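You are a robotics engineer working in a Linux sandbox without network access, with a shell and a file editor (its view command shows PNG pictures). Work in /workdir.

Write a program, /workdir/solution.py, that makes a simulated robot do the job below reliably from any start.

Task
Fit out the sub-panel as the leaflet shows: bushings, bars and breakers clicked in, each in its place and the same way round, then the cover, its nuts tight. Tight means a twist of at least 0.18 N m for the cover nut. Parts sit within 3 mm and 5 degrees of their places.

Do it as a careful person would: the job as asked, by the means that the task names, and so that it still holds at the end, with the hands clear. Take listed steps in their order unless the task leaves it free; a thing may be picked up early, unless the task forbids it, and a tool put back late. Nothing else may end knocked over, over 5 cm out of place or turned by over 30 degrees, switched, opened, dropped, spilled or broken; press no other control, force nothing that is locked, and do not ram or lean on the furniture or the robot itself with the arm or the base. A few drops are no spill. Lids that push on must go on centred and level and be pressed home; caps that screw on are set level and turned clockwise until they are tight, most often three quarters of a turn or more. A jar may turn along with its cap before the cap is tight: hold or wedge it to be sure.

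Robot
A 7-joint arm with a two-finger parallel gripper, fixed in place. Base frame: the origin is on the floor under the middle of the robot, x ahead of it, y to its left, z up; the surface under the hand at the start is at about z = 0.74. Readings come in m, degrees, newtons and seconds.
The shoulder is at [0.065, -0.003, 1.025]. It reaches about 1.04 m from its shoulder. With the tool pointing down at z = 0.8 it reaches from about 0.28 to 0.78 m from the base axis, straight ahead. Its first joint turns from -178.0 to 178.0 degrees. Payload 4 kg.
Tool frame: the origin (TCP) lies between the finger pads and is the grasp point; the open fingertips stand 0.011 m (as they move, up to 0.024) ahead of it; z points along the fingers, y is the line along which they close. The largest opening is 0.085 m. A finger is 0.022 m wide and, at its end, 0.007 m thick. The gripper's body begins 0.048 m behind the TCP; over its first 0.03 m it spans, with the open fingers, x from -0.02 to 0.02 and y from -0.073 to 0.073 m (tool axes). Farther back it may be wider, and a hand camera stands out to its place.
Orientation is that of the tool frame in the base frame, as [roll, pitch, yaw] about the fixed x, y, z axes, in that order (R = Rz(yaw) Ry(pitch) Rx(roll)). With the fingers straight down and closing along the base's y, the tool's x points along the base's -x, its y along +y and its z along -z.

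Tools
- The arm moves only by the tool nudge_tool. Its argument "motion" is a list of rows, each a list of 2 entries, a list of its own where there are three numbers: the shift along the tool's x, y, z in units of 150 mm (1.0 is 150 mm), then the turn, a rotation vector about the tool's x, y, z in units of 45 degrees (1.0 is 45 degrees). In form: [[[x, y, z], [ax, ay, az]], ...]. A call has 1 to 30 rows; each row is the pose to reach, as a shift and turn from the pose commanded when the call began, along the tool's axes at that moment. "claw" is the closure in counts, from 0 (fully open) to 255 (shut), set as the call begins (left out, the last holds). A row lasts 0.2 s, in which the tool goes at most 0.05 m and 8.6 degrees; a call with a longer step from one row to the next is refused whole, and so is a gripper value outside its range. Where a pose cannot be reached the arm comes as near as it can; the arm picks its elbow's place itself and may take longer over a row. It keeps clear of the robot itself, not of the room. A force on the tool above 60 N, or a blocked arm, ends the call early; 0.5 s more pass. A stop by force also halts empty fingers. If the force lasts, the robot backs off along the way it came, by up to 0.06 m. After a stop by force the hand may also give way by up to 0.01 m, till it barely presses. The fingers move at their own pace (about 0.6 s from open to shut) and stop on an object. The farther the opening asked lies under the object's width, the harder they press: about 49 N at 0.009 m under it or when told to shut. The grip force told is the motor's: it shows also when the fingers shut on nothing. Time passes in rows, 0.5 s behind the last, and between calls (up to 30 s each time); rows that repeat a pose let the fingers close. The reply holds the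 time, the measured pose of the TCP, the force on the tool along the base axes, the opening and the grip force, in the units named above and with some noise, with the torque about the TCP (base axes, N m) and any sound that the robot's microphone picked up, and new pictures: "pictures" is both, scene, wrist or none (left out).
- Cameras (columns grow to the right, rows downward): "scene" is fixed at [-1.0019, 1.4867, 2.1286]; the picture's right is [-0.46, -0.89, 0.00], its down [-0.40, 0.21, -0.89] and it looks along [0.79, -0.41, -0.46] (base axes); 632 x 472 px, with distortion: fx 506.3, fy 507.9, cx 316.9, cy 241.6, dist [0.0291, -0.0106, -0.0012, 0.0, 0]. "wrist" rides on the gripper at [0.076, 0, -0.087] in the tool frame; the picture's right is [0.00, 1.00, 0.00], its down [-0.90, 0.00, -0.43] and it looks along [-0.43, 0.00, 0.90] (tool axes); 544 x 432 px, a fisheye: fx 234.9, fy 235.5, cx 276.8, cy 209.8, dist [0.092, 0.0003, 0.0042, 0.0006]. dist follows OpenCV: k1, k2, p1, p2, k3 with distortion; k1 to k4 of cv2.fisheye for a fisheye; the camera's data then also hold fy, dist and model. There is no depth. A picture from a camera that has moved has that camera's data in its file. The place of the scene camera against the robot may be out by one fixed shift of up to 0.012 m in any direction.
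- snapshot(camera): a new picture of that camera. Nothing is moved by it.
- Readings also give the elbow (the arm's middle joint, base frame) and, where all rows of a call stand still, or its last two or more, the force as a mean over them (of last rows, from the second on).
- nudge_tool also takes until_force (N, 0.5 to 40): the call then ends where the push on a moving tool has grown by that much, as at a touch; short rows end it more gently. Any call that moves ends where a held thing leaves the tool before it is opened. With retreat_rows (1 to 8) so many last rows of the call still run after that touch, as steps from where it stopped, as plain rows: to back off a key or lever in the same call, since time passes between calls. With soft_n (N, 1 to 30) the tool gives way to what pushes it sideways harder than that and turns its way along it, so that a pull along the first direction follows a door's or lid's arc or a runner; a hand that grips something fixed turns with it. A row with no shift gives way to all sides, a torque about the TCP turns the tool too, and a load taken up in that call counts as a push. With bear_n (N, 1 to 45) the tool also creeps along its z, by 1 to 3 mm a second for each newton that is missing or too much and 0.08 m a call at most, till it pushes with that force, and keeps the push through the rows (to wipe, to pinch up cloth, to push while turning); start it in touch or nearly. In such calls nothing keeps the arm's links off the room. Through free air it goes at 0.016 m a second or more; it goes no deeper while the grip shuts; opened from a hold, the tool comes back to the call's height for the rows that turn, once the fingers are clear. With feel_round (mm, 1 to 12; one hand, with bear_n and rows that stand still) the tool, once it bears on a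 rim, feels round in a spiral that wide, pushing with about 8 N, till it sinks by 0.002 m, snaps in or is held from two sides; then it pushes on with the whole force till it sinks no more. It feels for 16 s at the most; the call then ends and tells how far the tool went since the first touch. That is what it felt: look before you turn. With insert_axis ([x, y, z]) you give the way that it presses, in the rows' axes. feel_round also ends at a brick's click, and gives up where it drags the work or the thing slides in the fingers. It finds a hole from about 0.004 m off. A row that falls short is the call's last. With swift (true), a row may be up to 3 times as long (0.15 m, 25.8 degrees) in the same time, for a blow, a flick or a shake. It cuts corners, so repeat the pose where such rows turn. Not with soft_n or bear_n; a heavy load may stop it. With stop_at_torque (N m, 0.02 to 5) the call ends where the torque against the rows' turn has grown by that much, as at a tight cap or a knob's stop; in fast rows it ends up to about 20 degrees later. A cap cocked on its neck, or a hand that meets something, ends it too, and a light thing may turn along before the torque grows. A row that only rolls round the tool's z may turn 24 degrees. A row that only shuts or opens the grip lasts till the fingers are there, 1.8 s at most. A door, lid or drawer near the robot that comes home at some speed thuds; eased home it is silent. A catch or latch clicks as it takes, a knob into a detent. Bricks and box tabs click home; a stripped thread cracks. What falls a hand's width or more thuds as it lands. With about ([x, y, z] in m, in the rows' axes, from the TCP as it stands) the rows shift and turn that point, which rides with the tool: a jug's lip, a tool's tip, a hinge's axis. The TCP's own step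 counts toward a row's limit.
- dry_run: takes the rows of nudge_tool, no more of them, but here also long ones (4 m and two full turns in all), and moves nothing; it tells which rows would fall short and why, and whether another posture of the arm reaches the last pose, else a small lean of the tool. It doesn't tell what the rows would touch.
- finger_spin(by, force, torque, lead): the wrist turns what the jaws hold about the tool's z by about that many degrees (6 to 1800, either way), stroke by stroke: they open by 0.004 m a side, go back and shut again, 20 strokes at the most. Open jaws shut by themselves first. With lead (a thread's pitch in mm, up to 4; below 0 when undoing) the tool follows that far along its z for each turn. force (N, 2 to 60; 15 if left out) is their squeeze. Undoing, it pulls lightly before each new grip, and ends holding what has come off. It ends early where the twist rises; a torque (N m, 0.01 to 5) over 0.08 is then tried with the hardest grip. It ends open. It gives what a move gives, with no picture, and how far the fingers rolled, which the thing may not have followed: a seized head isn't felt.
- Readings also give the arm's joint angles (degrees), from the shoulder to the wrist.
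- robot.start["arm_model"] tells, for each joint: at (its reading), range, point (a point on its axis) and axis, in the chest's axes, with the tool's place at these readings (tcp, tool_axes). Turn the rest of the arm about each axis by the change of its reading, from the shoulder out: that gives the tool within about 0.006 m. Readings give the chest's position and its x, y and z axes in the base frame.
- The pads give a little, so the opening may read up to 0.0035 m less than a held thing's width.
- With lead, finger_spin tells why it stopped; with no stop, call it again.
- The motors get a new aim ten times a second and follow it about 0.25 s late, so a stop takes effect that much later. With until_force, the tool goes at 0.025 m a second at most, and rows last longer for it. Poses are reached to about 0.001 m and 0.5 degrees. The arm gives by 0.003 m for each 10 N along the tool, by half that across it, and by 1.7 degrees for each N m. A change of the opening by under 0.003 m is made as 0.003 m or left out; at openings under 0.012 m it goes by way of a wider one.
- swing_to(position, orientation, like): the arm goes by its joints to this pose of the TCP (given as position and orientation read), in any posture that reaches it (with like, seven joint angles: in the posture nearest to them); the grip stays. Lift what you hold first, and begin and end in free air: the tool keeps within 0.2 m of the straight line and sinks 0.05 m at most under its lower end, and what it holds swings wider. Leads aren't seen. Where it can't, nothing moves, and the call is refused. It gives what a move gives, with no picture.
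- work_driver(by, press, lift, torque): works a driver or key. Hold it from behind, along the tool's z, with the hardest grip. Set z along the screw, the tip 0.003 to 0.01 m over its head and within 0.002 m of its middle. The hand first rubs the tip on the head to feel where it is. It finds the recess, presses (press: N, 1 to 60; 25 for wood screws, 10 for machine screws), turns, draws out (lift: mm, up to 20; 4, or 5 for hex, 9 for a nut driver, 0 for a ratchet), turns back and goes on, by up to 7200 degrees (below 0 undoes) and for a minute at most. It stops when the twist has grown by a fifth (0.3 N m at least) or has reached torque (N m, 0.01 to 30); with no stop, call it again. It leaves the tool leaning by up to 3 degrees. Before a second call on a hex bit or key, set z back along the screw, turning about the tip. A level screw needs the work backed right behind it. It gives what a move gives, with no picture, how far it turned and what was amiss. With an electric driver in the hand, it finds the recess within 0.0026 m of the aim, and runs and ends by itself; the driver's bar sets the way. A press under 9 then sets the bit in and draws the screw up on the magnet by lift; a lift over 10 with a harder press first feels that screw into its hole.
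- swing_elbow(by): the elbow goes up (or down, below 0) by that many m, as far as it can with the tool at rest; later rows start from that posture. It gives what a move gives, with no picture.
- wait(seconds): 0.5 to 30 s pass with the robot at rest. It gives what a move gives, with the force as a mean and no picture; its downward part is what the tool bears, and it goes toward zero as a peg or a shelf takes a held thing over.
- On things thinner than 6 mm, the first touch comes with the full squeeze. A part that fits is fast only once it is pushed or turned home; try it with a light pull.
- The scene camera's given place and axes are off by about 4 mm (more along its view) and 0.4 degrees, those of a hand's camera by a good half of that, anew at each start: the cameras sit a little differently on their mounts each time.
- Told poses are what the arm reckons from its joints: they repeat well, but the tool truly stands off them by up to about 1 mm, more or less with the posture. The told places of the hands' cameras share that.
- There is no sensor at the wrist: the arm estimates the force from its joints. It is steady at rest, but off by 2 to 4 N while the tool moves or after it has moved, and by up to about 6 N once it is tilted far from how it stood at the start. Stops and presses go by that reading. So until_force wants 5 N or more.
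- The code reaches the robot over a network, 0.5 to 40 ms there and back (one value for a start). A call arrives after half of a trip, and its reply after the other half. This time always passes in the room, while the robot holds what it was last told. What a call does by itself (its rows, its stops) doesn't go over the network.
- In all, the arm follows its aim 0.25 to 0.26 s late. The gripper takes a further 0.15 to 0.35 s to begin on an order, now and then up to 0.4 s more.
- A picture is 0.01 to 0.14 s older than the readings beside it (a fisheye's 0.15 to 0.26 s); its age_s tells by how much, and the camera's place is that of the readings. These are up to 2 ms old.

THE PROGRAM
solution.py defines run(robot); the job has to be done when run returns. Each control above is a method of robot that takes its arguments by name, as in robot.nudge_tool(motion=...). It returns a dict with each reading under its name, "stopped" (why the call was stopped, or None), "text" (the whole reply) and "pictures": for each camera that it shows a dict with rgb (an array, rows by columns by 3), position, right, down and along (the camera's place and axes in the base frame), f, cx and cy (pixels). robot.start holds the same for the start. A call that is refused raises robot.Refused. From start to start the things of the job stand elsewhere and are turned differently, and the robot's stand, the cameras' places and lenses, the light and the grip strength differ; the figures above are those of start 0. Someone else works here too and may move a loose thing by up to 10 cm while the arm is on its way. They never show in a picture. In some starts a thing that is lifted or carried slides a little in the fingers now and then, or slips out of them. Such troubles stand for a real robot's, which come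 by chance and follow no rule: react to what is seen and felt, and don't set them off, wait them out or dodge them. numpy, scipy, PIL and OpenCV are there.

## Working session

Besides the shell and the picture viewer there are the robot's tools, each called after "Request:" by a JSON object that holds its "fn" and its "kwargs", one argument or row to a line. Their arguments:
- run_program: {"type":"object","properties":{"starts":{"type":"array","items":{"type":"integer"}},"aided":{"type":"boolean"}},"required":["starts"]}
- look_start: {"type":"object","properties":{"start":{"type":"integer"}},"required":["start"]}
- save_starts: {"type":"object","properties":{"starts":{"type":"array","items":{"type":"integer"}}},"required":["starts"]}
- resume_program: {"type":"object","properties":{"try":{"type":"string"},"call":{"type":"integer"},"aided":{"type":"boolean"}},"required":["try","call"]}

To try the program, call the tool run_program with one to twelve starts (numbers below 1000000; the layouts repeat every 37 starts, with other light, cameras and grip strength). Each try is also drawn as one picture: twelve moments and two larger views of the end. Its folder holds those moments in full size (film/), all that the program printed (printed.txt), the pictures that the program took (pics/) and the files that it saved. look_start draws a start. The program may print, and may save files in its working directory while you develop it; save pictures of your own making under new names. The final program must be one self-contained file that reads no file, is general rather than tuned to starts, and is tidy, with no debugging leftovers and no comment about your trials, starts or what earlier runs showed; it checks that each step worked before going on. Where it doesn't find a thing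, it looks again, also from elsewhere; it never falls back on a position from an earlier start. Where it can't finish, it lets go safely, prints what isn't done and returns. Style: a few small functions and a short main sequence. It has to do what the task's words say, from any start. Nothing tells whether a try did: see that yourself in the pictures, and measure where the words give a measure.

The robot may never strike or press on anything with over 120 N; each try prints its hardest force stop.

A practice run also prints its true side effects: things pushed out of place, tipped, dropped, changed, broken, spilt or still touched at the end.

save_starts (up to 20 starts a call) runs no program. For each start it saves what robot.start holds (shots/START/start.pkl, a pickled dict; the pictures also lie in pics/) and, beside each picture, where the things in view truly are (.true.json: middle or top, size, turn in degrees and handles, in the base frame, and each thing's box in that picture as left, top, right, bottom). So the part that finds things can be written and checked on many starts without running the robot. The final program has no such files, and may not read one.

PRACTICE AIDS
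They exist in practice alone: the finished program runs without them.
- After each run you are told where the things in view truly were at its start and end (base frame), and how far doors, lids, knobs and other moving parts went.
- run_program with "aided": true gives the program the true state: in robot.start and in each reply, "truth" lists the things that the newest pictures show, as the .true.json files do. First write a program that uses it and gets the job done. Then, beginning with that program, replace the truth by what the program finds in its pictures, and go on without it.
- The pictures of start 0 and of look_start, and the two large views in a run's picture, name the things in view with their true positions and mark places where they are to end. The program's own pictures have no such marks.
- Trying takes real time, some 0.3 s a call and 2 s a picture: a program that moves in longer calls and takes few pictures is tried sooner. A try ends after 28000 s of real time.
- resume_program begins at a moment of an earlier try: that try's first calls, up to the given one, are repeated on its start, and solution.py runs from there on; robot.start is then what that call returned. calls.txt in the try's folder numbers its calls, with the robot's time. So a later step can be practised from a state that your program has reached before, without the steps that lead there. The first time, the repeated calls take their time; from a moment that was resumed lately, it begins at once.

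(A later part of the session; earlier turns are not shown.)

```bash
cd /workdir && cat src/f_plan.py
```

```text
# ---------------------------------------------------------------- room for the hand

def disc(radius):
    return cv2.getStructuringElement(cv2.MORPH_ELLIPSE, (2 * radius + 1,) * 2)


@functools.cache
def hand_points(width, play):
    """Points on the hand as it stands open around that width, and the margin that each one needs."""
    opening, points, margins = min(width + play, OPEN), [], []
    for index, (block, widest) in enumerate(zip(hand_blocks(opening), hand_blocks(OPEN))):
        margin = 0 if index < 4 else 1 if index < 10 else 2
        sizes = norm(widest[[4, 2, 1]] - widest[0])
        shares = lattice(*[spread(0, 1, (0.0075, 0.02, 0.032)[margin] / size) for size in sizes])
        shares = shares[(shares % 1 == 0).any(1), None]
        points.append(np.where(lattice(*[(False, True)] * 3), shares, 1 - shares).prod(-1) @ block)
        margins += [margin] * len(shares)
    return np.concatenate(points) + (tip_depth(width) - tip_depth(opening)) * Z, np.array(margins)


def footprints(things):
    """Points over the bench: where things stand, and the strip beside and behind the parts board where parts are laid."""
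    spans = {"parts board": lattice((-0.135, 0.26), (-0.15, 0.32), [0]), "cover board": SHAPES["cover board"].corners}
    return np.vstack([carry(thing.pose, spans.get(thing.kind, thing.shape.centre[None])) for thing in things])


class Terrain:
    """A height map of the things on the bench, also grown by ever wider margins."""
    CELL, CORNER, SIZE = 0.002, np.array([-0.5, -0.9], np.float32), (900, 1100)
    MARGINS = ((1, 0.001), (2, 0.002), (4, 0.004), (7, 0.01), (11, 0.018))

    def __init__(self, things, bench=None, misses=()):
        self.heights, self.bench, self.misses = np.full(self.SIZE, BENCH_Z, np.float32), bench, misses
        self.reserved = SHOULDER
        for thing in things:
            points = from_above(thing, 0.7 * self.CELL)[0]
            np.maximum.at(self.heights.ravel(), self.cells(points), points[:, 2])
        self.grown = np.array([cv2.dilate(self.heights, disc(cells)) + up for cells, up in self.MARGINS])

    def cells(self, points):
        return np.ravel_multi_index([((points[..., k] - self.CORNER[k]) / self.CELL).astype(int) for k in (0, 1)], self.SIZE, "clip")

    def above(self, points):
        """How far points are above the map."""
        return points[..., 2] - self.heights.take(self.cells(points))

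    def distrust(self, tools):
        """A cost for grasps like one that has just failed, and inf for those like two."""
        alike = [(norm((tools - miss)[:, :3, 3]) < 0.03) & (abs(tools[:, :3, 1] @ miss[:3, 1]) > 0.9) for miss in self.misses]
        return np.take([0, 4, np.inf], sum(alike), mode="clip")

    def room(self, tools, points, margins):
        """For each tool pose: by how many margins its points stay clear beyond those that they need, from -1 to 2."""
        if len(tools) > 1 and len(tools) * len(points) > 200000:
            return np.concatenate([self.room(half, points, margins) for half in np.array_split(tools, 2)])
        points = carry(tools.astype(np.float32), points.astype(np.float32))
        cells = self.cells(points) + margins * self.heights.size
        return sum((points[..., 2] > self.grown[more:].take(cells)).all(-1) for more in range(3)) - 1

    def free_spots(self, radius, near, count=6):
        """Level places well inside the bench's edge, with room for a thing of that radius and, if possible, the hand."""
        outline = cv2.convexHull(((self.bench[:, :2] - self.CORNER) / self.CELL).astype(np.int32)[:, ::-1])
        level = (cv2.morphologyEx(self.heights, cv2.MORPH_GRADIENT, disc(1)) < 1e-4) & (self.heights < BENCH_Z + 0.008)
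        inside, room = (cv2.distanceTransform(np.uint8(area), cv2.DIST_L2, 5) * self.CELL
                        for area in (cv2.fillConvexPoly(np.zeros(self.SIZE), outline, 1), level))
        places = lattice(*map(np.arange, self.SIZE)).reshape(*self.SIZE, 2) * self.CELL + self.CORNER
        off_middle = abs(norm(places - SHOULDER[:2]) - 0.54)
        score = 1 + np.minimum(room, 0.085) + 0.4 * np.minimum(inside, 0.09) - 0.1 * off_middle - 0.03 * norm(places - near[:2])
        score *= (room > radius + 0.004) & (inside > radius) & (off_middle < 0.18) & (norm(places - self.reserved[:2]) > 0.13)
        spots = []
        while len(spots) < count and score.any():
            cell = np.unravel_index(score.argmax(), score.shape)
            spots.append(shift(*places[cell], self.heights[cell]))
            score[norm(places - places[cell]) < 0.09] = 0
        return spots


def lean_into_reach(tools):
    """The tool poses, leaned about their origins so that the wrist has room to rise a little, and by how much."""
    toward = SHOULDER - 0.03 * Z - tools[:, :3, 3]
    span, back = norm(toward), -tools[:, :3, 2]
    allowed = np.arccos(np.clip((span ** 2 + HAND ** 2 - (FULL_REACH - 0.004) ** 2) / (2 * span * HAND), -1, 1))
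    angles = np.maximum(np.arccos(np.clip((unit(toward) * back).sum(1), -1, 1)) - allowed, 0)
    leaned = tools.copy()
    leaned[:, :3, :3] = Rotation.from_rotvec(unit(np.cross(back, toward)) * angles[:, None]).as_matrix() @ tools[:, :3, :3]
    return leaned, np.degrees(angles)


def way_out(tools):
    """The steepest direction in which the pads can slide off what is between them."""
    return unit(Z - tools[..., 2, 1, None] * tools[..., :3, 1])


def drawn_back(tools, distance):
    drawn = tools.copy()
    drawn[..., :3, 3] += distance * way_out(tools)
    return drawn


# ---------------------------------------------------------------- grasps

PLAY, TIGHT_PLAY = 0.0095, 0.0045
# Where each sort of thing can be taken: a block in millimetres, the axis along which the fingers close, and a cost.
HOLDS = {
    "breaker": [((12.1, 21, (53.5, 70)), 1, 0), ((12.1, 37.5, (10, 53.5)), 1, 1),
                ((12.1, 21, (10, 70)), 0, 0.3), ((9.6, 21, (0, 70)), 2, 1.5),
                ((12.1, (-37.5, -25), (10, 53.5)), 2, 1.5), ((12.1, (25, 37.5), (10, 55)), 2, 2)],
    "bar": [((37.5, 6, (0, 19.6)), 1, 0), ((37.5, 6, (0, 19.6)), 0, 0.5), ((33, 6, (0, 21.2)), 2, 1)],
    "bushing": [((4, 11.7, (13, 34.3)), 1, 0), ((7, 7, (1, 34.3)), 2, 2)],
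    "nut": [((4, 13, (5, 15)), 1, 0)],
    "cover": [((20, around(y, 4.8), (2, 22)), 1, 0) for y in (-45, 45)],
}


class Grasps:
    """The ways to hold a kind of thing: tool poses in its frame, widths, how poor each hold is and if it is central."""

    def __init__(self, kind):
        self.kind, found = kind, []
        for extents, axis, cost in HOLDS[kind.split()[-1]]:
            block = np.array(box("pale", *extents)[2]) / 1000
            if kind == "double breaker":
                block[0] += (-0.0125, 0.0125)
            found += self.on_block(block.mean(1), np.ptp(block, axis=1) / 2, axis, cost)
        self.tools, self.widths, self.flaws, self.central = map(np.array, zip(*found))

    def on_block(self, middle, half, axis, cost):
        shape, width = SHAPES[self.kind], round(2 * half[axis], 4)
        tip, hand, skin = tip_depth(width), hand_points(width, 0.002)[0], shape.creases()[:, 0]
        hand = hand[norm(hand) < 2 * shape.radius + 0.03]
        pad = lattice(np.arange(-0.0105, 0.011, 0.001), [0], tip - np.arange(0.0005, 0.035, 0.001))
        facing = np.eye(4)
        facing[:3, :3] = np.roll(np.eye(3), axis - 1, 0)
        for pitch in range(0, 360, 15):
            straight = shift(*middle) @ facing @ turn(Y, pitch)
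            across, _, along = half @ abs(straight[:3, :3])
            depths = np.geomspace(0.004, min(0.028, 2 * along + 0.002), 7 if pitch % 45 else 13)
            for aside, depth in lattice(max(across, 0.012) * np.array([0, -0.22, 0.22, -0.5, 0.5, -0.85, 0.85]), depths):
                tool = straight @ shift(aside, 0, depth - along - tip)
                touch = carry(tool, pad)
                touch = touch[(abs(touch - middle) <= half).all(1)]
                contact = len(touch) * 1e-6 / min(2.8 * np.delete(half, axis).prod(), 2.5e-4)
                if contact > 0.3 and np.ptp(touch[:, 0]) >= 0.006 * (self.kind in ROUND):
                    lever = norm(np.delete(touch.mean(0) - shape.centre, axis))
                    flaw = cost + 5 * max(1 - contact, 0) ** 2 + (lever / 0.04) ** 2 + abs(aside) / 0.03
                    central = axis < 2 and abs(touch.mean(0)[1 - axis]) < 0.003
                    for held in (tool, tool @ turn(Z, 180)):
                        x, y, z = carry(inverse(held), skin).T
                        in_the_way = (abs(x) < 0.0115) & (abs(y) > width / 2 + 0.0008) & (abs(y) < width / 2 + 0.012) & (z < tip + 0.0005)
                        if not in_the_way.any() and shape.distance(carry(held, hand)).min() > 0.0008:
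                            misses = held @ np.array([shift(x, 0, 0.0015) for x in (-0.002, 0.002)])
                            yield held, width, flaw + (shape.distance(carry(misses, hand)).min() < 0), central

    def variants(self, pose):
        """The poses that look the same as this one."""
        if self.kind in ROUND:
            pose = pose @ turn(Z, np.degrees(np.arctan2(pose[2, 1], pose[2, 0])))
        step = 20 if self.kind in ROUND else 180 if "bar" in self.kind else 360
        return np.array([pose @ turn(Z, yaw) for yaw in range(0, 360, step)])

    def costs(self, pose, terrain, tilt_scale=40, leeway=1e-6, play=PLAY, slant=0.22):
        """What each grasp costs with the thing at that pose (inf where it cannot be made), and the tool's pose."""
        costs, best = np.full(len(self.tools), np.inf), np.zeros_like(self.tools)
        for variant, width in itertools.product(self.variants(pose), set(self.widths)):
            _, closing, pointing = (variant[2, :3] @ self.tools[:, :3, :3]).T
            at = np.flatnonzero((self.widths == width) & (pointing < -0.55) & (abs(closing) < slant))
            points, margins = hand_points(width, play)
            at = at[terrain.room(variant @ self.tools[at], points[::12], margins[::12]) >= 0]
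            if len(at):
                tools, leans = lean_into_reach(variant @ self.tools[at])
                able = reachable(tools) & (leans < leeway)
                at, tools, leans = at[able], tools[able], leans[able]
                backs = (0, 0.015, 0.04) if abs(closing[at]).max(initial=0) > 0.15 else (0,)
                room = np.min([terrain.room(drawn_back(tools, back), points, margins) for back in backs], 0)
                cost = np.array([np.inf, 2.5, 0.7, 0])[room + 1] + 4 * closing[at] ** 2
                cost += ((180 - lean(tools)) / tilt_scale) ** 2 + (leans / 3) ** 2
                better = cost < costs[at]
                costs[at[better]], best[at[better]] = cost[better], tools[better]
        return costs, best


grasps_for = functools.cache(Grasps)


# ---------------------------------------------------------------- from where a thing lies to where it belongs

REGRASP = 5


def placings(thing, rests, terrain):
    """Poses on free spots for a thing that rests in one of these ways."""
    poses = []
    for rest in rests:
        radius = norm(carry(rest, thing.shape.skin(0.01))[:, :2]).max()
        yaws = [0] if thing.kind in ROUND and abs(rest[2, 2]) > 0.999 else range(0, 360, 30)
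        poses += [spot @ turn(Z, yaw) @ rest for spot in terrain.free_spots(radius, thing.centre) for yaw in yaws]
    return poses


def stages(thing, terrain):
    """Poses in which a thing can be set down: upright or as it lies now, and in any way if it has tumbled."""
    rests = ways_to_rest(thing.kind, True)
    if lean(thing.pose) < 20:
        rests = rests[:1]
    elif thing.flat and lean(thing.pose) < 120:
        rests = [rests[0], max(rests, key=lambda rest: rest[2, :3] @ thing.pose[2, :3]) if "breaker" in thing.kind else rests[1]]
    return placings(thing, rests, terrain)


class Move:
    """The first move of the cheapest way to a goal or, with no goal, to any free spot."""

    def __init__(self, thing, goal, terrain):
        grasps, slant = grasps_for(thing.kind), 0.22 if thing.flat else 0.72
        (wide, starts), (tight, tight_starts) = (grasps.costs(thing.pose, terrain, 40, 14, play, slant) for play in (PLAY, TIGHT_PLAY))
        here = np.where(np.isfinite(wide), wide + terrain.distrust(starts), tight + terrain.distrust(tight_starts) + 3)
        direct, ends = grasps.costs(thing.pose if goal is None else goal, terrain, tilt_scale=14)
        direct = np.where(grasps.central & (goal is not None), direct, np.inf) + grasps.flaws
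        straight, staged = direct + (0 if thing.flat or thing.kind == "cover" else 30), np.full(len(here), np.inf)
        if np.isfinite(here).any() and (here + straight).min() >= REGRASP + direct.min() and (stops := stages(thing, terrain)):
            there = np.array([grasps.costs(pose, terrain)[0] for pose in stops])
            for _ in range(3):
                onward = REGRASP + (there + np.minimum(direct, staged)).min(1, keepdims=True)
                via = there + grasps.flaws + (0 if goal is None else onward)
                staged = via.min(0)
        total = here + np.minimum(straight, staged)
        best = total.argmin()
        self.cost, self.last = total[best], straight[best] <= staged[best]
        if not self.last:
            ends = grasps.costs(stops[via[:, best].argmin()], terrain)[1]
        self.grasp, self.width, self.put, self.doubt = grasps.tools[best], grasps.widths[best], ends[best], 0.004
        self.take, self.play = (starts[best], PLAY) if np.isfinite(wide[best]) else (tight_starts[best], TIGHT_PLAY)


def random_tools(points, count):
    """Tool poses near some of these points, turned any way about the vertical and leaning more or less."""
    turns = Rotation.from_euler("zyx", np.c_[RANDOM.uniform(0, 7, count), RANDOM.normal(0, 0.45, (count, 2))])
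    tools = np.tile(np.eye(4), (count, 1, 1))
    tools[:, :3, :3], tools[:, :3, 3] = turns.as_matrix() @ DOWN[:3, :3], RANDOM.normal(RANDOM.choice(points, count), 0.004)
    return tools


def random_pinches(skin):
    """Poses of the fingertips whose pads face each other across the skin, their widths, and how askew they are."""
    tools = random_tools(skin, 500)
    x, y, z = np.moveaxis(carry(inverse(tools).astype(np.float32), skin), -1, 0)
    inner, pad, outer = ((abs(x) < 0.011 + more) & (z < more) for more in (-0.0025, 0, 0.0015))
    (low, high), (lowest, highest) = ((y.min(1, where=held, initial=1), y.max(1, where=held, initial=-1)) for held in (inner, outer))
    touches = [pad & (abs(y - side[:, None]) < 0.001) for side in (low, high)]
    skews = norm(np.subtract(*[np.c_[(x * touch).sum(1), (z * touch).sum(1)] / (touch.sum(1)[:, None] + 1e-9) for touch in touches]))
    widths = np.ceil((highest - lowest) / 0.002) * 0.002
    sound = (high - low > widths - 0.005) & (skews < 0.35 * (high - low)) & (widths < 0.078)
    sound &= z.min(1, where=abs(x) < 0.02, initial=0) > -0.04
    tools[:, :3, 3] += tools[:, :3, 1] * (highest + lowest)[:, None] / 2
    return tools[sound], widths[sound], skews[sound] / widths[sound]


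class Pinch:
    """Any grasp at all that gets a thing out of a tight spot. The thing may turn in it."""

    def __init__(self, thing, terrain):
        self.cost, self.play = np.inf, TIGHT_PLAY
        skin = carry(thing.pose, thing.shape.skin(max(thing.shape.radius / 20, 0.002))).astype(np.float32)
        tips, widths, skews = map(np.concatenate, zip(*[random_pinches(skin) for _ in range(200)]))
        for width in set(widths):
            tools, (points, margins) = tips[widths == width] @ shift(z=-tip_depth(width)), hand_points(width, 0.002)
            room = np.min([terrain.room(drawn_back(tools, back), points, margins // 2) for back in (0, 0.015, 0.04)], 0)
            costs = 3 * skews[widths == width] + (180 - lean(tools)) / 60 - 0.3 * room + terrain.distrust(tools)
            costs[~reachable(tools) | (room < 0)] = np.inf
            if costs.min() < self.cost:
                self.cost, self.take, self.width, self.doubt = costs.min(), tools[costs.argmin()], width, 0.6 * width
                self.grasp = inverse(grasps_for(thing.kind).variants(thing.pose)[0]) @ self.take


def way_to_drag(thing, terrain):
    """A tool pose with the shut fingertips on top of a thing, and the step by which they pull it toward open space."""
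    skin, (points, margins) = carry(thing.pose, thing.shape.skin(0.004)), hand_points(0, 0)
    tools = random_tools(from_above(thing, 0.002)[0], 4000)
    tools[:, 2, 3] -= Terrain([thing]).above(carry(tools, points[margins == 0])).min(1)
    tips = tools[:, :3, 3] + tip_depth(0) * tools[:, :3, 2]
    tools = tools[np.argsort(norm(tips - thing.centre) / thing.shape.radius + (180 - lean(tools)) / 60)[:2000]]
    tools = tools[reachable(tools) & (terrain.room(tools, points, margins // 2) >= 0)][:300]

    def cost(step):
        blocked = np.mean([terrain.above(skin + share * step) < -0.002 for share in spread(0, 1, 0.004 / norm(step))], 1).max()
        takes = blocked < 0.1 and grasps_for(thing.kind).costs(shift(*step) @ thing.pose, terrain, 40, 14, TIGHT_PLAY, 0.72)[0].min() < 9
        return 10 * blocked + 3 * (not takes) + 10 * abs(norm(step) - 0.03) + RANDOM.random()

    for step in sorted((length * heading(side) for length in (0.015, 0.03, 0.06, 0.12) for side in range(0, 360, 15)), key=cost):
        ways = [shift(*share * step) @ tools for share in spread(0, 1, 0.005 / norm(step))]
        free = np.all([terrain.room(way, points, margins // 2) >= 0 for way in ways] + [reachable(ways[-1])], 0)
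        if free.any():
            return tools[free.argmax()], step
    raise Trouble(f"the {thing.kind} cannot be reached")
```

```bash
cd /workdir && cat src/g_world.py
```

```text
# ---------------------------------------------------------------- moving about and looking

SAFE_Z = BENCH_Z + 0.105
BREAKERS = ["double breaker"] + 2 * list(TWINS)
SMALL_PARTS = ["ground bar", "neutral bar"] + 3 * ["bushing"]
NUTS = 4 * ["nut"]


def aimed(eye, target, roll):
    """The tool pose that puts the camera at the eye, with the target a little above the middle of its picture."""
    along, camera = unit(target - eye), shift(*eye)
    right = unit(np.cross(heading(roll), along))
    camera[:3, :3] = np.transpose([right, np.cross(along, right), along])
    return camera @ turn(X, -12) @ inverse(CAMERA)


def on_bench(pose):
    return shift(*pose[:2, 3], BENCH_Z) @ turn(Z, np.degrees(np.arctan2(pose[1, 0], pose[0, 0])))


class Workplace:
    """The arm, and what is known of the things on the bench."""

    def __init__(self, robot):
        self.arm, self.things, self.bench = Arm(robot), [], None
        self.can, self.fitted, self.misses = None, {}, []
        self.held, self.grasp, self.width, self.origin = None, None, 0, None
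        self.leads, self.overviews = {}, itertools.cycle((0, -1, 1))

    def others(self, *left_out):
        return [thing for thing in self.things if thing not in left_out and thing is not self.held]

    def loose(self):
        return [thing for thing in self.others(self.can, *self.fitted) if thing.kind not in FURNITURE]

    def missing(self, kinds):
        return list((Counter(kinds) - Counter(thing.kind for thing in self.things)).elements())

    def terrain(self, *left_out):
        return Terrain(self.others(*left_out), self.bench, self.misses)

    def place_can(self, pose):
        self.can.pose = pose
        for thing, seat in self.fitted.items():
            thing.pose = pose @ seat

    def seat(self, thing, seat, fast):
        self.fitted[thing], thing.pose, thing.fast = seat, self.can.pose @ seat, fast

    def unseat(self, thing, reason):
        """Count a part as loose again, so that it is looked for and taken anew."""
        del self.fitted[thing]
        raise Trouble(f"the {thing.kind} {reason}")

    def panel(self):
        """The can with all that is fitted in it, as one thing."""
        solids = [solid for thing, seat in self.fitted.items() for solid in thing.shape.shifted(seat[:3, 3])]
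        return Thing("can", on_bench(self.can.pose), Shape(*self.can.shape.solids, *solids))

    def in_can(self, thing):
        return (abs(carry(inverse(self.can.pose), thing.centre[None])[0, :2]) < (0.125, 0.11)).all()

    # ---- moving

    def outline(self):
        """Points on the hand and on what it holds, in the tool frame, and the margins that they need."""
        points, margins = hand_points(0, OPEN)
        if self.held:
            load = carry(inverse(self.grasp), self.held.shape.skin(self.held.shape.radius / 8))
            points, margins = np.vstack([points, load]), np.r_[margins, np.ones(len(load), int)]
        return points, margins

    def raised(self, tool):
        """The pose, lifted till the hand and its load are above all but the leaflet."""
        return within_reach(shift(z=max(SAFE_Z - carry(tool, self.outline()[0])[:, 2].min(), 0)) @ tool)

    def climb(self, height):
        if height > 0.002:
            self.arm.follow([within_reach(shift(z=z) @ self.arm.aim) for z in spread(0, height, 0.015)[1:]])

    def rise(self):
        self.climb((self.raised(self.arm.aim) - self.arm.aim)[2, 3])

    def stand_back(self):
        """Go to an easy posture, high above the bench, from wherever the arm has got to."""
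        note("  stand back", self.arm.reading["joint angles"])  #dbg
        with suppress(Trouble):
            self.climb(1.0 - self.arm.aim[2, 3])
        side = np.degrees(np.arctan2(*(self.arm.pose[:3, 3] - SHOULDER)[1::-1]))
        self.arm.swing(shift(*SHOULDER) @ turn(Z, side) @ shift(0.5, 0, 0) @ turn(Z, 180) @ DOWN)

    def lowered(self, way):
        """The way, brought down as far as there is room, so that a load has not far to fall."""
        terrain = Terrain(self.others() + [Thing("cover", self.can.pose @ shift(z=0.07))])
        points = carry(np.array(way), self.outline()[0])
        spare = np.maximum((points[..., 2] - terrain.grown[-1].take(terrain.cells(points))).min(1) - 0.006, 0)
        steps = np.arange(len(way))
        spare = (ndimage.minimum_filter1d(spare, 3, mode="nearest") + 0.03 * abs(steps - steps[:, None])).min(1)
        return [shift(z=-down) @ pose for down, pose in zip(spare, way)]

    def travel(self, goal):
        """Go up, and across to stand above the goal; nearer to the robot if something is in the way."""
        arm, terrain = self.arm, self.terrain()
        if not self.held:
            self.rise()
        if arm.straighten() > 0.17 and not self.held:
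            self.stand_back()
        ends = [self.raised(arm.aim), self.raised(goal)]
        for back in (0, 0.04, 0.08, 0.15):
            inner = [shift(*(-back * unit(wrist_of(end)[:2]))) @ end for end in ends]
            way = [self.raised(pose) for pose in by_joints(*inner)]
            if terrain.room(np.array(way), *self.outline()).min() >= 0:
                way = ends[:1] + (between(ends[0], inner[0]) + way + between(inner[1], ends[1]) if back else way)
                way = self.lowered(way) if self.held else way
                self.climb((way[0] - arm.aim)[2, 3])
                return arm.follow(way[1:])
        raise Trouble("there is no free way")

    def sink(self, goal, up=Z, slack=0.0025):
        if self.arm.sink(goal, up) > slack:
            raise Trouble("the hand met something on its way down")

    # ---- looking

    def look(self):
        """Take a picture; gives a view of the surroundings and one that also shows what the hand holds."""
        self.arm.stay(pictures="wrist")
        picture, tool = self.arm.reading["pictures"]["wrist"], self.arm.pose
        hand = [carry(tool, block) for block in hand_blocks(self.arm.opening)[:-2]]
        solids = zip(self.held.shape.low, self.held.shape.high) if self.held else []
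        load = [carry(tool @ inverse(self.grasp), 1.0 * lattice(*zip(low, high))) for low, high in solids]
        return View(picture, hand + load), View(picture, hand)

    def look_at(self, target, count, distance, subject=None, variety=0.0):
        """Views of a spot from several sides."""
        sides = [Z] + [turn(heading(side), tilt)[:3, 2] for tilt in (20, 35, 50) for side in range(0, 360, 30)]
        spots, costs = target + lattice(*[(-0.01, 0.01)] * 2, [0.005]), []
        for side in sides:
            offsets = spots - target - distance * side
            hidden = backdrop(self.others(subject), target + distance * side, unit(offsets))[0] < norm(offsets) - 0.015
            costs += [3 * hidden.mean() + 2 * (1 - side[2]) + variety * RANDOM.random()] * 8
        tools = np.array([self.raised(aimed(target + distance * side, target, roll)) for side in sides for roll in range(0, 360, 45)])
        able = reachable(tools) & (lean(tools) > 125) & (self.terrain().room(tools, *self.outline()) > 0)
        sights = unit((tools @ CAMERA)[:, :3, 3] - target)
        costs = np.where(able, costs, np.inf) + 10 * norm((tools @ CAMERA)[:, :3, 3] - target - distance * np.repeat(sides, 8, 0))
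        views = []
        while len(views) < count and able.any():
            best = (costs + abs(joints_for(tools) - joints_for(self.arm.aim[None])).max(1) / 150).argmin()
            self.travel(tools[best])
            views.append(self.look()[0])
            costs += 2.5 * np.maximum(1 - norm(sights - sights[best]) / 0.8, 0)
            costs += 0.5 * np.maximum(tools[:, :3, 0] @ tools[best, :3, 0], 0)
        return views

    def over_bench(self, thing):
        """Whether a thing is among the others, rather than on the robot or beyond the bench."""
        if self.bench is None:
            return True
        known = np.vstack([self.bench] + [carry(other.pose, other.shape.corners) for other in self.things])
        outline = cv2.convexHull(known[:, :2].astype(np.float32))
        return cv2.pointPolygonTest(outline, thing.centre[:2].tolist(), True) > -0.1 and norm(thing.centre[:2]) > 0.25

    def add(self, kinds, views, middle, reach, hints=(), fallen=None):
        """Look for such things in the views, and keep those that are found."""
        found = discover(kinds, views, self.others(), middle, reach, hints, fallen) if kinds and views else []
        if fallen: dump_search(self, kinds, views, middle, reach, hints, fallen)  #dbg
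        found = [thing for thing in found if self.over_bench(thing)]
        self.things += found
        for thing in found:
            if not freedom(thing) and thing.kind != "leaflet":
                lay_flat(thing, views, self.others(thing))
            note("  found", thing.kind, thing.centre * 1000, "lean", lean(thing.pose), thing.flat, "share", fit(Thing(thing.kind, thing.pose), views, self.others(thing), (2,)), "gain", np.divide(*evidence(thing, views, self.others(thing))))  #dbg
        return found

    def need(self, kind, views, middle, reach):
        if not self.add([kind], views, middle, reach):
            raise Trouble(f"the {kind} was not found")
        return self.things[-1]

    def overview(self):
        """Views of the whole bench, from other places each time."""
        arm, views = self.arm, []
        arm.follow([within_reach(shift(z=max(1.12 - arm.pose[2, 3], 0)) @ arm.pose)])
        for side in np.array([85, 50, 15, -20, -45]) + 8 * next(self.overviews):
            with suppress(Trouble):
                arm.swing(aimed(SHOULDER + 0.54 * heading(side) + 0.195 * Z, SHOULDER + 0.66 * heading(side) - 0.285 * Z, side + 180))
                views.append(self.look()[0])
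        return views

    def survey(self):
        """Find the can, set the camera right on it, and find all the rest."""
        self.things, View.mount = [], np.eye(4)
        views, middle = self.overview(), np.array([0.4, 0.25, BENCH_Z])
        self.can = self.need("can", views, middle, 0.75)
        self.need("leaflet", views, middle, 0.75)
        close = self.look_at(self.can.centre, 6, 0.22, self.can)
        calibrate(self.can, views + close)
        share = fit(self.can, close, reaches=(2,), slack=SLIDING)
        note("mount", off(View.mount, np.eye(4)), share, self.can.pose[:3, 3] * 1000)  #dbg
        if share < 0.3:
            raise Trouble("the can does not stand as it first seemed to")
        cover = self.need("cover", views, middle, 0.75).centre
        parts = np.median([thing.centre for thing in discover(BREAKERS, views, self.things, middle, 0.75)] or [middle], 0)
        close = self.look_at(parts, 7, 0.29)
        for kinds in (BREAKERS, SMALL_PARTS):
            self.add(kinds, close, parts, 0.33)
        self.need("parts board", views + close, parts, 0.33)
        close = self.look_at(cover - 0.08 * unit(cover - SHOULDER), 3, 0.3)
        self.need("cover board", views + close, cover, 0.4)
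        self.add(NUTS, close, cover, 0.35)
        self.bench = footprints(self.things)
        return True

    def find_can(self):
        """Look for the can around the place where it was."""
        views, others, panel = self.look_at(self.can.centre, 4, 0.3, self.can), self.others(self.can, *self.fitted), self.panel()
        guesses = [panel] + Survey(views, others, panel.centre, 0.35, 0.01).guesses("can", np.eye(4), 2)
        guesses = [Thing("can", on_bench(guess.pose) @ turn(Z, flip), panel.shape) for guess in guesses for flip in (0, 180)]
        shares = {guess: fit(guess, views, others, (8, 5, 3, 2), SLIDING) for guess in guesses if gap(guess.pose, panel.pose)[1] < 90}
        note("  find can", list(shares.values()))  #dbg
        if max(shares.values()) > 0.3:
            self.place_can(max(shares, key=shares.get).pose)

    def areas(self):
        return [thing for kind in ("parts board", "can", "cover board") for thing in self.things if thing.kind == kind]

    def lose(self, thing):
        """Give up a thing's place; the search for it will begin right under it."""
        self.things = [other for other in self.things if other is not thing]
        thing.pose = shift(z=-max(self.terrain().above(carry(thing.pose, thing.shape.skin(0.01))).min(), 0)) @ thing.pose
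        self.leads[thing.kind] = [thing] + self.areas()

    def find(self, kind):
        """The handiest loose thing of that kind. Any that are not accounted for are first looked for all over the bench."""
        group = next((kinds for kinds in (BREAKERS, SMALL_PARTS, NUTS) if kind in kinds), [kind])
        leads = self.leads.setdefault(kind, self.areas())
        while leads and kind in self.missing(group):
            lead = leads.pop(0)
            note("  search", kind, lead.centre * 1000)  #dbg
            views = self.look_at(lead.centre, 5, 0.27, variety=0.5)
            self.add(self.missing(group), views, lead.centre, 0.33, [lead] * (lead.kind == kind), kind)
        known = [thing for thing in self.loose() if thing.kind == kind]
        if not known:
            del self.leads[kind]
            raise Trouble(f"no {kind} was found")
        return known[0] if len(known) == 1 else min(known, key=lambda thing: (
            not self.in_can(thing), 5 * (lean(thing.pose) > 45) + grasps_for(kind).costs(thing.pose, self.terrain(thing), leeway=14)[0].min()))

    def inspect(self, thing):
        """Look closely at a thing and its neighbours; gives the thing as it is found now, or None."""
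        middle, askew = thing.centre, not thing.flat and (thing.kind != "cover" or self.in_can(thing))
        views = self.look_at(middle, 4 if askew else 2, max(0.2, 1.5 * thing.shape.radius), thing, 0.5 * askew)
        gone = [thing]
        for other in self.loose():
            if other is not thing and norm(other.centre - middle) < 0.17:
                gain, size = evidence(other, views, self.others(other))
                if gain < 0.05 * size and size > other.shape.radius ** 2:
                    note("  gone", other.kind, gain / size)  #dbg
                    gone.append(other)
        self.things = [other for other in self.things if other not in gone]
        reach = 0.12 + thing.shape.radius + 0.1 * (len(gone) > 1)
        found = self.add([other.kind for other in gone], views, middle, reach, [thing], thing.kind if askew else None)
        found = min((other for other in found if other.kind == thing.kind), key=lambda other: norm(other.centre - middle), default=None)
        if found: note("  inspected", off(found.pose, thing.pose))  #dbg
        if not found and not askew:
            self.lose(thing)
        return self.inspect(found) if found and thing.flat and not found.flat else found
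def dump_search(work, kinds, views, middle, reach, hints, fallen):  #dbg
    import pickle  #dbg
    pickle.dump((kinds, [vars(v) for v in views], View.mount, [(t.kind, t.pose) for t in work.others()], middle, reach, [(t.kind, t.pose) for t in hints], fallen), open(f"search{work.arm.calls:04}.pkl", "wb"))  #dbg
```

```bash
cd /workdir && cat src/h_hands.py
```

```text
# ---------------------------------------------------------------- taking and putting

def take(work, thing, move):
    """Take a thing as planned, after a last look at it from just above; false if it is stuck in the can."""
    arm = work.arm
    thing.pose = min(grasps_for(thing.kind).variants(thing.pose), key=lambda pose: gap(pose @ move.grasp, move.take)[1])
    above = drawn_back(move.take, 0.03 + 0.04 * abs(move.take[2, 1]))
    work.travel(above)
    arm.grip(move.width + move.play)
    work.sink(above)
    seen = Thing(thing.kind, thing.pose)
    yaw_slack = 1e-3 if thing.kind in ROUND and abs(thing.pose[2, 2]) > 0.7 else 2
    share = fit(seen, work.look()[:1], work.others(thing), slack=(0.002, 0.002, 0.0002, 0.1, 0.1, yaw_slack))
    note("  hover", share, off(seen.pose, thing.pose))  #dbg
    if share < 0.15 or norm(seen.centre - thing.centre) > 0.003:
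        raise Trouble(f"the {thing.kind} is not where it was")
    tool, thing.pose = seen.pose @ inverse(thing.pose) @ move.take, seen.pose
    work.misses.append(tool)
    work.sink(tool, way_out(tool))
    miss = inverse(thing.pose @ move.grasp) @ arm.pose
    arm.grip(0)
    note("  grip", arm.opening * 1000, move.width * 1000, off(arm.pose, tool))  #dbg
    if abs(arm.opening - move.width) > move.doubt:
        raise Trouble(f"the fingers did not close on the {thing.kind}")
    work.grasp = move.grasp @ shift(miss[0, 3], 0, miss[2, 3]) @ turn(Y, rotation_of(miss)[1])
    work.held, work.width, work.origin = thing, min(move.width, arm.opening + 0.002), thing.pose
    if work.in_can(thing) and not draw_out(work, tool):
        return False
    work.misses.clear()
    work.climb(0.03 * (not work.in_can(thing)))
    return True


def draw_out(work, tool):
    """Pull the held thing gently up out of the can; if it resists, let go of it again and give false."""
    arm = work.arm
    height = max(work.can.pose[2, 3] + 0.075 - carry(work.held.pose, work.held.shape.corners)[:, 2].min(), 0.015)
    arm.send([within_reach(shift(z=z) @ arm.aim) for z in spread(0, height, height / 25)[1:]], until_force=12)
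    note("  pull", arm.force, arm.reading["stopped"])  #dbg
    if not arm.reading["stopped"]:
        return True
    arm.sink(tool)
    let_go(work)
    work.rise()
    return False


def dump(work, view, tag):  #dbg
    import pickle  #dbg
    picture = work.arm.reading["pictures"]["wrist"]  #dbg
    pickle.dump((tag, picture, View.mount, work.arm.pose, work.arm.opening, work.held.kind, work.grasp, work.held.flat, [(t.kind, t.pose) for t in work.others()]), open(f"hold{work.arm.calls:04}.pkl", "wb"))  #dbg
def check_hold(work, view):
    """See whether the thing sits in the fingers as it was taken, or else how it does."""
    thing, tool = work.held, work.arm.pose
    dump(work, view, "check")  #dbg
    thing.pose = tool @ inverse(work.grasp)
    near, slid = Thing(thing.kind, thing.pose), Thing(thing.kind, thing.pose)
    share = fit(near, [view], work.others(), (2,), (0.0003, 0.0003, 0.0003, 0.2, 0.2, 0.2), tool)
    best = fit(slid, [view], work.others(), (12, 6, 3, 2), (0.003, 0.0003, 0.003, 0.4, 4, 0.4), tool)
    note("  hold", share, best, off(inverse(tool) @ slid.pose, inverse(work.grasp)))  #dbg
    if best < 0.15:
        raise Trouble(f"the {thing.kind} has shifted in the fingers")
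    if best > 1.3 * share or not thing.flat or thing.kind == "cover":
        work.grasp = inverse(slid.pose) @ tool


def let_go(work):
    arm = work.arm
    work.held.pose = arm.pose @ inverse(work.grasp)
    arm.grip(work.width + PLAY)
    work.held = None


def put_down(work, pose):
    """Set the held thing down in that pose."""
    work.travel(pose @ work.grasp)
    check_hold(work, work.look()[1])
    work.sink(pose @ work.grasp, slack=0.005)
    note("  put", off(work.arm.pose @ inverse(work.grasp), pose), work.arm.force)  #dbg
    work.held.flat = True
    let_go(work)
    work.rise()


def set_aside(work):
    """Set the held thing on a free spot, squarely if the grasp allows; or else back where it came from."""
    thing, terrain = work.held, work.terrain()
    as_taken = resting(thing.kind, shift(*-work.origin[:3, 3]) @ work.origin)
    choices = [placings(thing, rests, terrain) * (thing.kind != "cover") for rests in (ways_to_rest(thing.kind, True), [as_taken])]
    tools = np.array(choices[0] + choices[1] + [work.origin]) @ work.grasp
    room = terrain.room(tools, *hand_points(work.width, PLAY))
    costs = np.where(reachable(tools) & (room >= 0) & (lean(tools) > 124), (180 - lean(tools)) / 40 - room, 20)
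    costs[len(choices[0]):] += 4
    costs[-1] = 19
    work.travel(tools[costs.argmin()])
    work.arm.sink(tools[costs.argmin()])
    let_go(work)
    thing.flat = False
    work.rise()


def drag(work, thing):
    """Pull a thing that cannot be taken a little way, under the fingertips."""
    arm, (tool, step) = work.arm, way_to_drag(thing, work.terrain(thing))
    note(" drag", thing.kind, step * 1000, 180 - lean(tool))  #dbg
    work.travel(tool)
    arm.grip(0)
    work.sink(tool, slack=0.005)
    arm.bear(6, 6)
    arm.send(between(arm.aim, shift(*step) @ arm.aim, 0.005), free=False, until_force=15)
    work.rise()
    thing.pose, thing.flat = shift(*(step / 2)) @ thing.pose, False
    work.misses.clear()


# ---------------------------------------------------------------- seating

# How far above its seat each sort of part first meets the rim of its place, and how far once it has entered.
ENTRY = {"bushing": (0.0095, 0.0022), "bar": (0.006, 0.0022), "breaker": (0.0095, 0.0022), "cover": (0.0125, 0), "nut": (0.0105, 0.006)}


def check_can(work, views):
    """See where the can stands as the arm reckons in this posture."""
    panel = work.panel()
    share = fit(panel, views, work.others(work.can, *work.fitted), slack=(0.002, 0.002, 0.001, 0.15, 0.15, 0.7))
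    note("  can", share, off(panel.pose, work.can.pose))  #dbg
    if share < 0.2 or gap(panel.pose, work.can.pose)[0] > 0.005:
        raise CanMoved("the can is not where it was")
    work.place_can(panel.pose)


def height_over(work, seat):
    """How far the held thing is above its seat."""
    return (work.arm.pose @ inverse(work.grasp) - work.can.pose @ seat)[2, 3]


def hover(work, seat):
    """Hold the thing just above the rim of its place."""
    arm, thing, views = work.arm, work.held, []
    above = shift(z=ENTRY[thing.kind.split()[-1]][0] + 0.003) @ seat
    aside = shift(x=0.007 * (thing.kind in TWINS))
    work.travel(work.can.pose @ aside @ above @ work.grasp)
    for low in (False, True):
        if low:
            work.sink(work.can.pose @ aside @ above @ work.grasp)
        around, near = work.look()
        views.append(around)
        check_hold(work, near)
        check_can(work, views)
    arm.align(work.can.pose @ above @ work.grasp, carry(inverse(work.grasp), thing.shape.corners[::2]))
    note("  aligned", off(arm.pose @ inverse(work.grasp), work.can.pose @ seat))  #dbg


def enter(work, seat):
    """Let the held thing sink into its place, feeling round for it where it lands on the rim."""
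    arm, (rim, entered) = work.arm, ENTRY[work.held.kind.split()[-1]]
    for _ in range(2):
        hover(work, seat)
        arm.sounds = ""
        arm.bear(8, 10)
        note("  entered", off(arm.pose @ inverse(work.grasp), work.can.pose @ seat), arm.force)  #dbg
        if height_over(work, seat) > (rim + entered) / 2:
            arm.bear(14, 6)
            note("  pushed", off(arm.pose @ inverse(work.grasp), work.can.pose @ seat), arm.force)  #dbg
        if height_over(work, seat) > (rim + entered) / 2:
            arm.bear(10, 4, feel_round=3)
            note("  felt", off(arm.pose @ inverse(work.grasp), work.can.pose @ seat), arm.force)  #dbg
        if height_over(work, seat) < (rim + entered) / 2 or "snap" in arm.sounds:
            return
        ease(arm)
    raise Trouble(f"the {work.held.kind} did not go into its place")


def ease(arm):
    """Take the push off."""
    for _ in range(3):
        arm.bear(2, 8)
        if arm.force[2] < 6:
            break


def press(arm, forces, lowest):
    """Push down ever harder till something snaps or the hand has come down that far; true if it snapped."""
    for newtons in forces:
        if "snap" in arm.sounds or arm.pose[2, 3] < lowest:
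            break
        if newtons > 45:
            arm.send([shift(z=-0.0025) @ arm.aim] * 3, free=False)
        else:
            arm.bear(newtons, 10)
        note("  press", newtons, (arm.pose[2, 3] - lowest) * 1000, arm.force, arm.sounds)  #dbg
    ease(arm)
    return "snap" in arm.sounds


def insert(work, seat):
    """Bring the held part into its seat, press it if it is to click in, and let go."""
    arm, thing = work.arm, work.held
    enter(work, seat)
    forces = () if thing.kind in ("cover", "nut") else (22, 32, 42)
    snapped = press(arm, forces, arm.pose[2, 3] - height_over(work, seat) - 0.003)
    note("  pressed", snapped, off(arm.pose @ inverse(work.grasp), work.can.pose @ seat), arm.force)  #dbg
    let_go(work)
    work.seat(thing, seat, snapped and bool(forces))
    work.rise()


def press_home(work, thing):
    """Push a part home with the fingertips: a breaker on its shoulders, others on their top."""
    opening, top = (0.047, 0.055) if "breaker" in thing.kind else (0, thing.shape.high[:, 2].max())
    tools = thing.pose @ shift(z=top + 0.008 + tip_depth(opening)) @ np.array([DOWN, turn(Z, 180) @ DOWN])
    tools = lean_into_reach(tools)[0]
    tool = tools[abs(joints_for(tools)[:, 6]).argmin()]
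    work.travel(tool)
    check_can(work, work.look()[:1])
    work.arm.grip(opening)
    work.arm.sounds = ""
    snapped = work.arm.sink(tool) < 0.004 and press(work.arm, (15, 30, 45, 45, 50, 55), tool[2, 3] - 0.016)
    work.rise()
    if not snapped:
        work.unseat(thing, "did not click in")


def check_cover(work, cover):
    """See that the cover lies flat on the can, with the studs in its holes."""
    seen, views = Thing("cover", cover.pose), work.look_at(cover.centre, 2, 0.25, cover)
    share = fit(seen, views, work.others(cover))
    note("  cover", share, off(seen.pose, cover.pose))  #dbg
    if share < 0.25 or norm(carry(seen.pose - cover.pose, cover.shape.corners)).max() > 0.005:
        work.unseat(cover, "does not lie flat on the can")


# ---------------------------------------------------------------- nuts

PITCH, NUT_WIDTH, TWIST = 0.001, 0.026, 0.3


def stroke_about(stud, terrain):
    """Tool poses about a stud, clockwise and down with the thread: a long stroke with the hand as upright as may be."""
    strokes = []
    for tilt in sorted(range(-35, 36, 5), key=abs):
        depth = (0.0085 - 0.011 * np.sin(np.radians(abs(tilt)))) / np.cos(np.radians(tilt))
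        grasp = shift(z=0.012) @ turn(Y, tilt) @ DOWN @ shift(z=depth - tip_depth(NUT_WIDTH))
        tools = np.array([turn(Z, -yaw) @ grasp for yaw in range(0, 720, 8)])
        able = reachable(stud @ tools) & (terrain.room(stud @ tools, *hand_points(NUT_WIDTH, PLAY)) >= 0)
        for (part,) in ndimage.find_objects(ndimage.label(able)[0]):
            spare = max(part.stop - part.start - 30, 0) // 2
            strokes.append((min(part.stop - part.start, 16) - abs(tilt) / 3, tools[part][spare:spare + 30]))
    if not strokes:
        raise Trouble("the stud is out of reach")
    return np.array([shift(z=-PITCH * 8 * k / 360) @ tool for k, tool in enumerate(max(strokes, key=lambda s: s[0])[1])])


def nut_height(work, nut, views):
    """Find a nut on its stud in the views; gives how far it is above its seat."""
    share = fit(nut, views, work.others(nut), (6, 3, 2), (0.001, 0.001, 0.003, 1e-3, 1e-3, 1e-3))
    offset = (nut.pose - work.can.pose @ work.fitted[nut])[:3, 3]
    note("  nut", share, offset * 1000, np.divide(*evidence(nut, views, work.others(nut))))  #dbg
    if share < 0.2 or norm(offset[:2]) > 0.004:
        work.unseat(nut, "is not on its stud")
    return offset[2]


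def tighten(work, nut):
    """Turn a nut down its stud stroke by stroke, till it is seen to be down and twice resists at once."""
    arm, stud = work.arm, work.can.pose @ work.fitted[nut]
    stroke = stroke_about(stud, work.terrain(nut))
    note("  stroke", len(stroke) * 8 - 8, "tilt", 180 - lean(stroke[0]), "r", norm(stud[:2, 3] - SHOULDER[:2]), "call", arm.calls)  #dbg
    work.travel(stud @ stroke[0])
    arm.grip(NUT_WIDTH + PLAY)
    views = work.look()[:1]
    check_can(work, views)
    nut.pose = shift(z=0.004) @ nut.pose
    height, stud = nut_height(work, nut, views), work.can.pose @ work.fitted[nut]
    work.sink(stud @ stroke[0])
    total, unseen, firm = 0, 360, 0
    while firm < 3:
        arm.grip(0)
        if abs(arm.opening - NUT_WIDTH) > 0.004:
            raise Trouble("the fingers did not close on the nut")
        arm.send(stud @ stroke, free=False, stop_at_torque=TWIST)
        stopped, row = arm.reading["stopped"], np.argmin([gap(arm.pose, tool)[1] for tool in stud @ stroke])
        note("  turn", row * 8, arm.force, arm.reading["torque"][2], arm.opening * 1000, off(arm.pose, stud @ stroke[row]))  #dbg
        arm.grip(NUT_WIDTH + PLAY)
        total, unseen = total + 8 * max(row, 10), unseen + 8 * row
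        views = work.look()[:1] if stopped or unseen > 600 else []
        arm.follow(list(stud @ stroke[row::-1]))
        if views:
            height = nut_height(work, nut, views + work.look()[:1])
            stud[:2, 3], unseen = nut.pose[:2, 3], 0
            if height > max(0.01 - PITCH * total / 360, 0.0025):
                work.unseat(nut, "does not follow its thread")
        firm = firm + 1 if stopped and height < 0.0015 and (row < 5 or not firm) else 0
        if total > 4000:
            raise Trouble("the nut did not get tight")
    work.rise()
```

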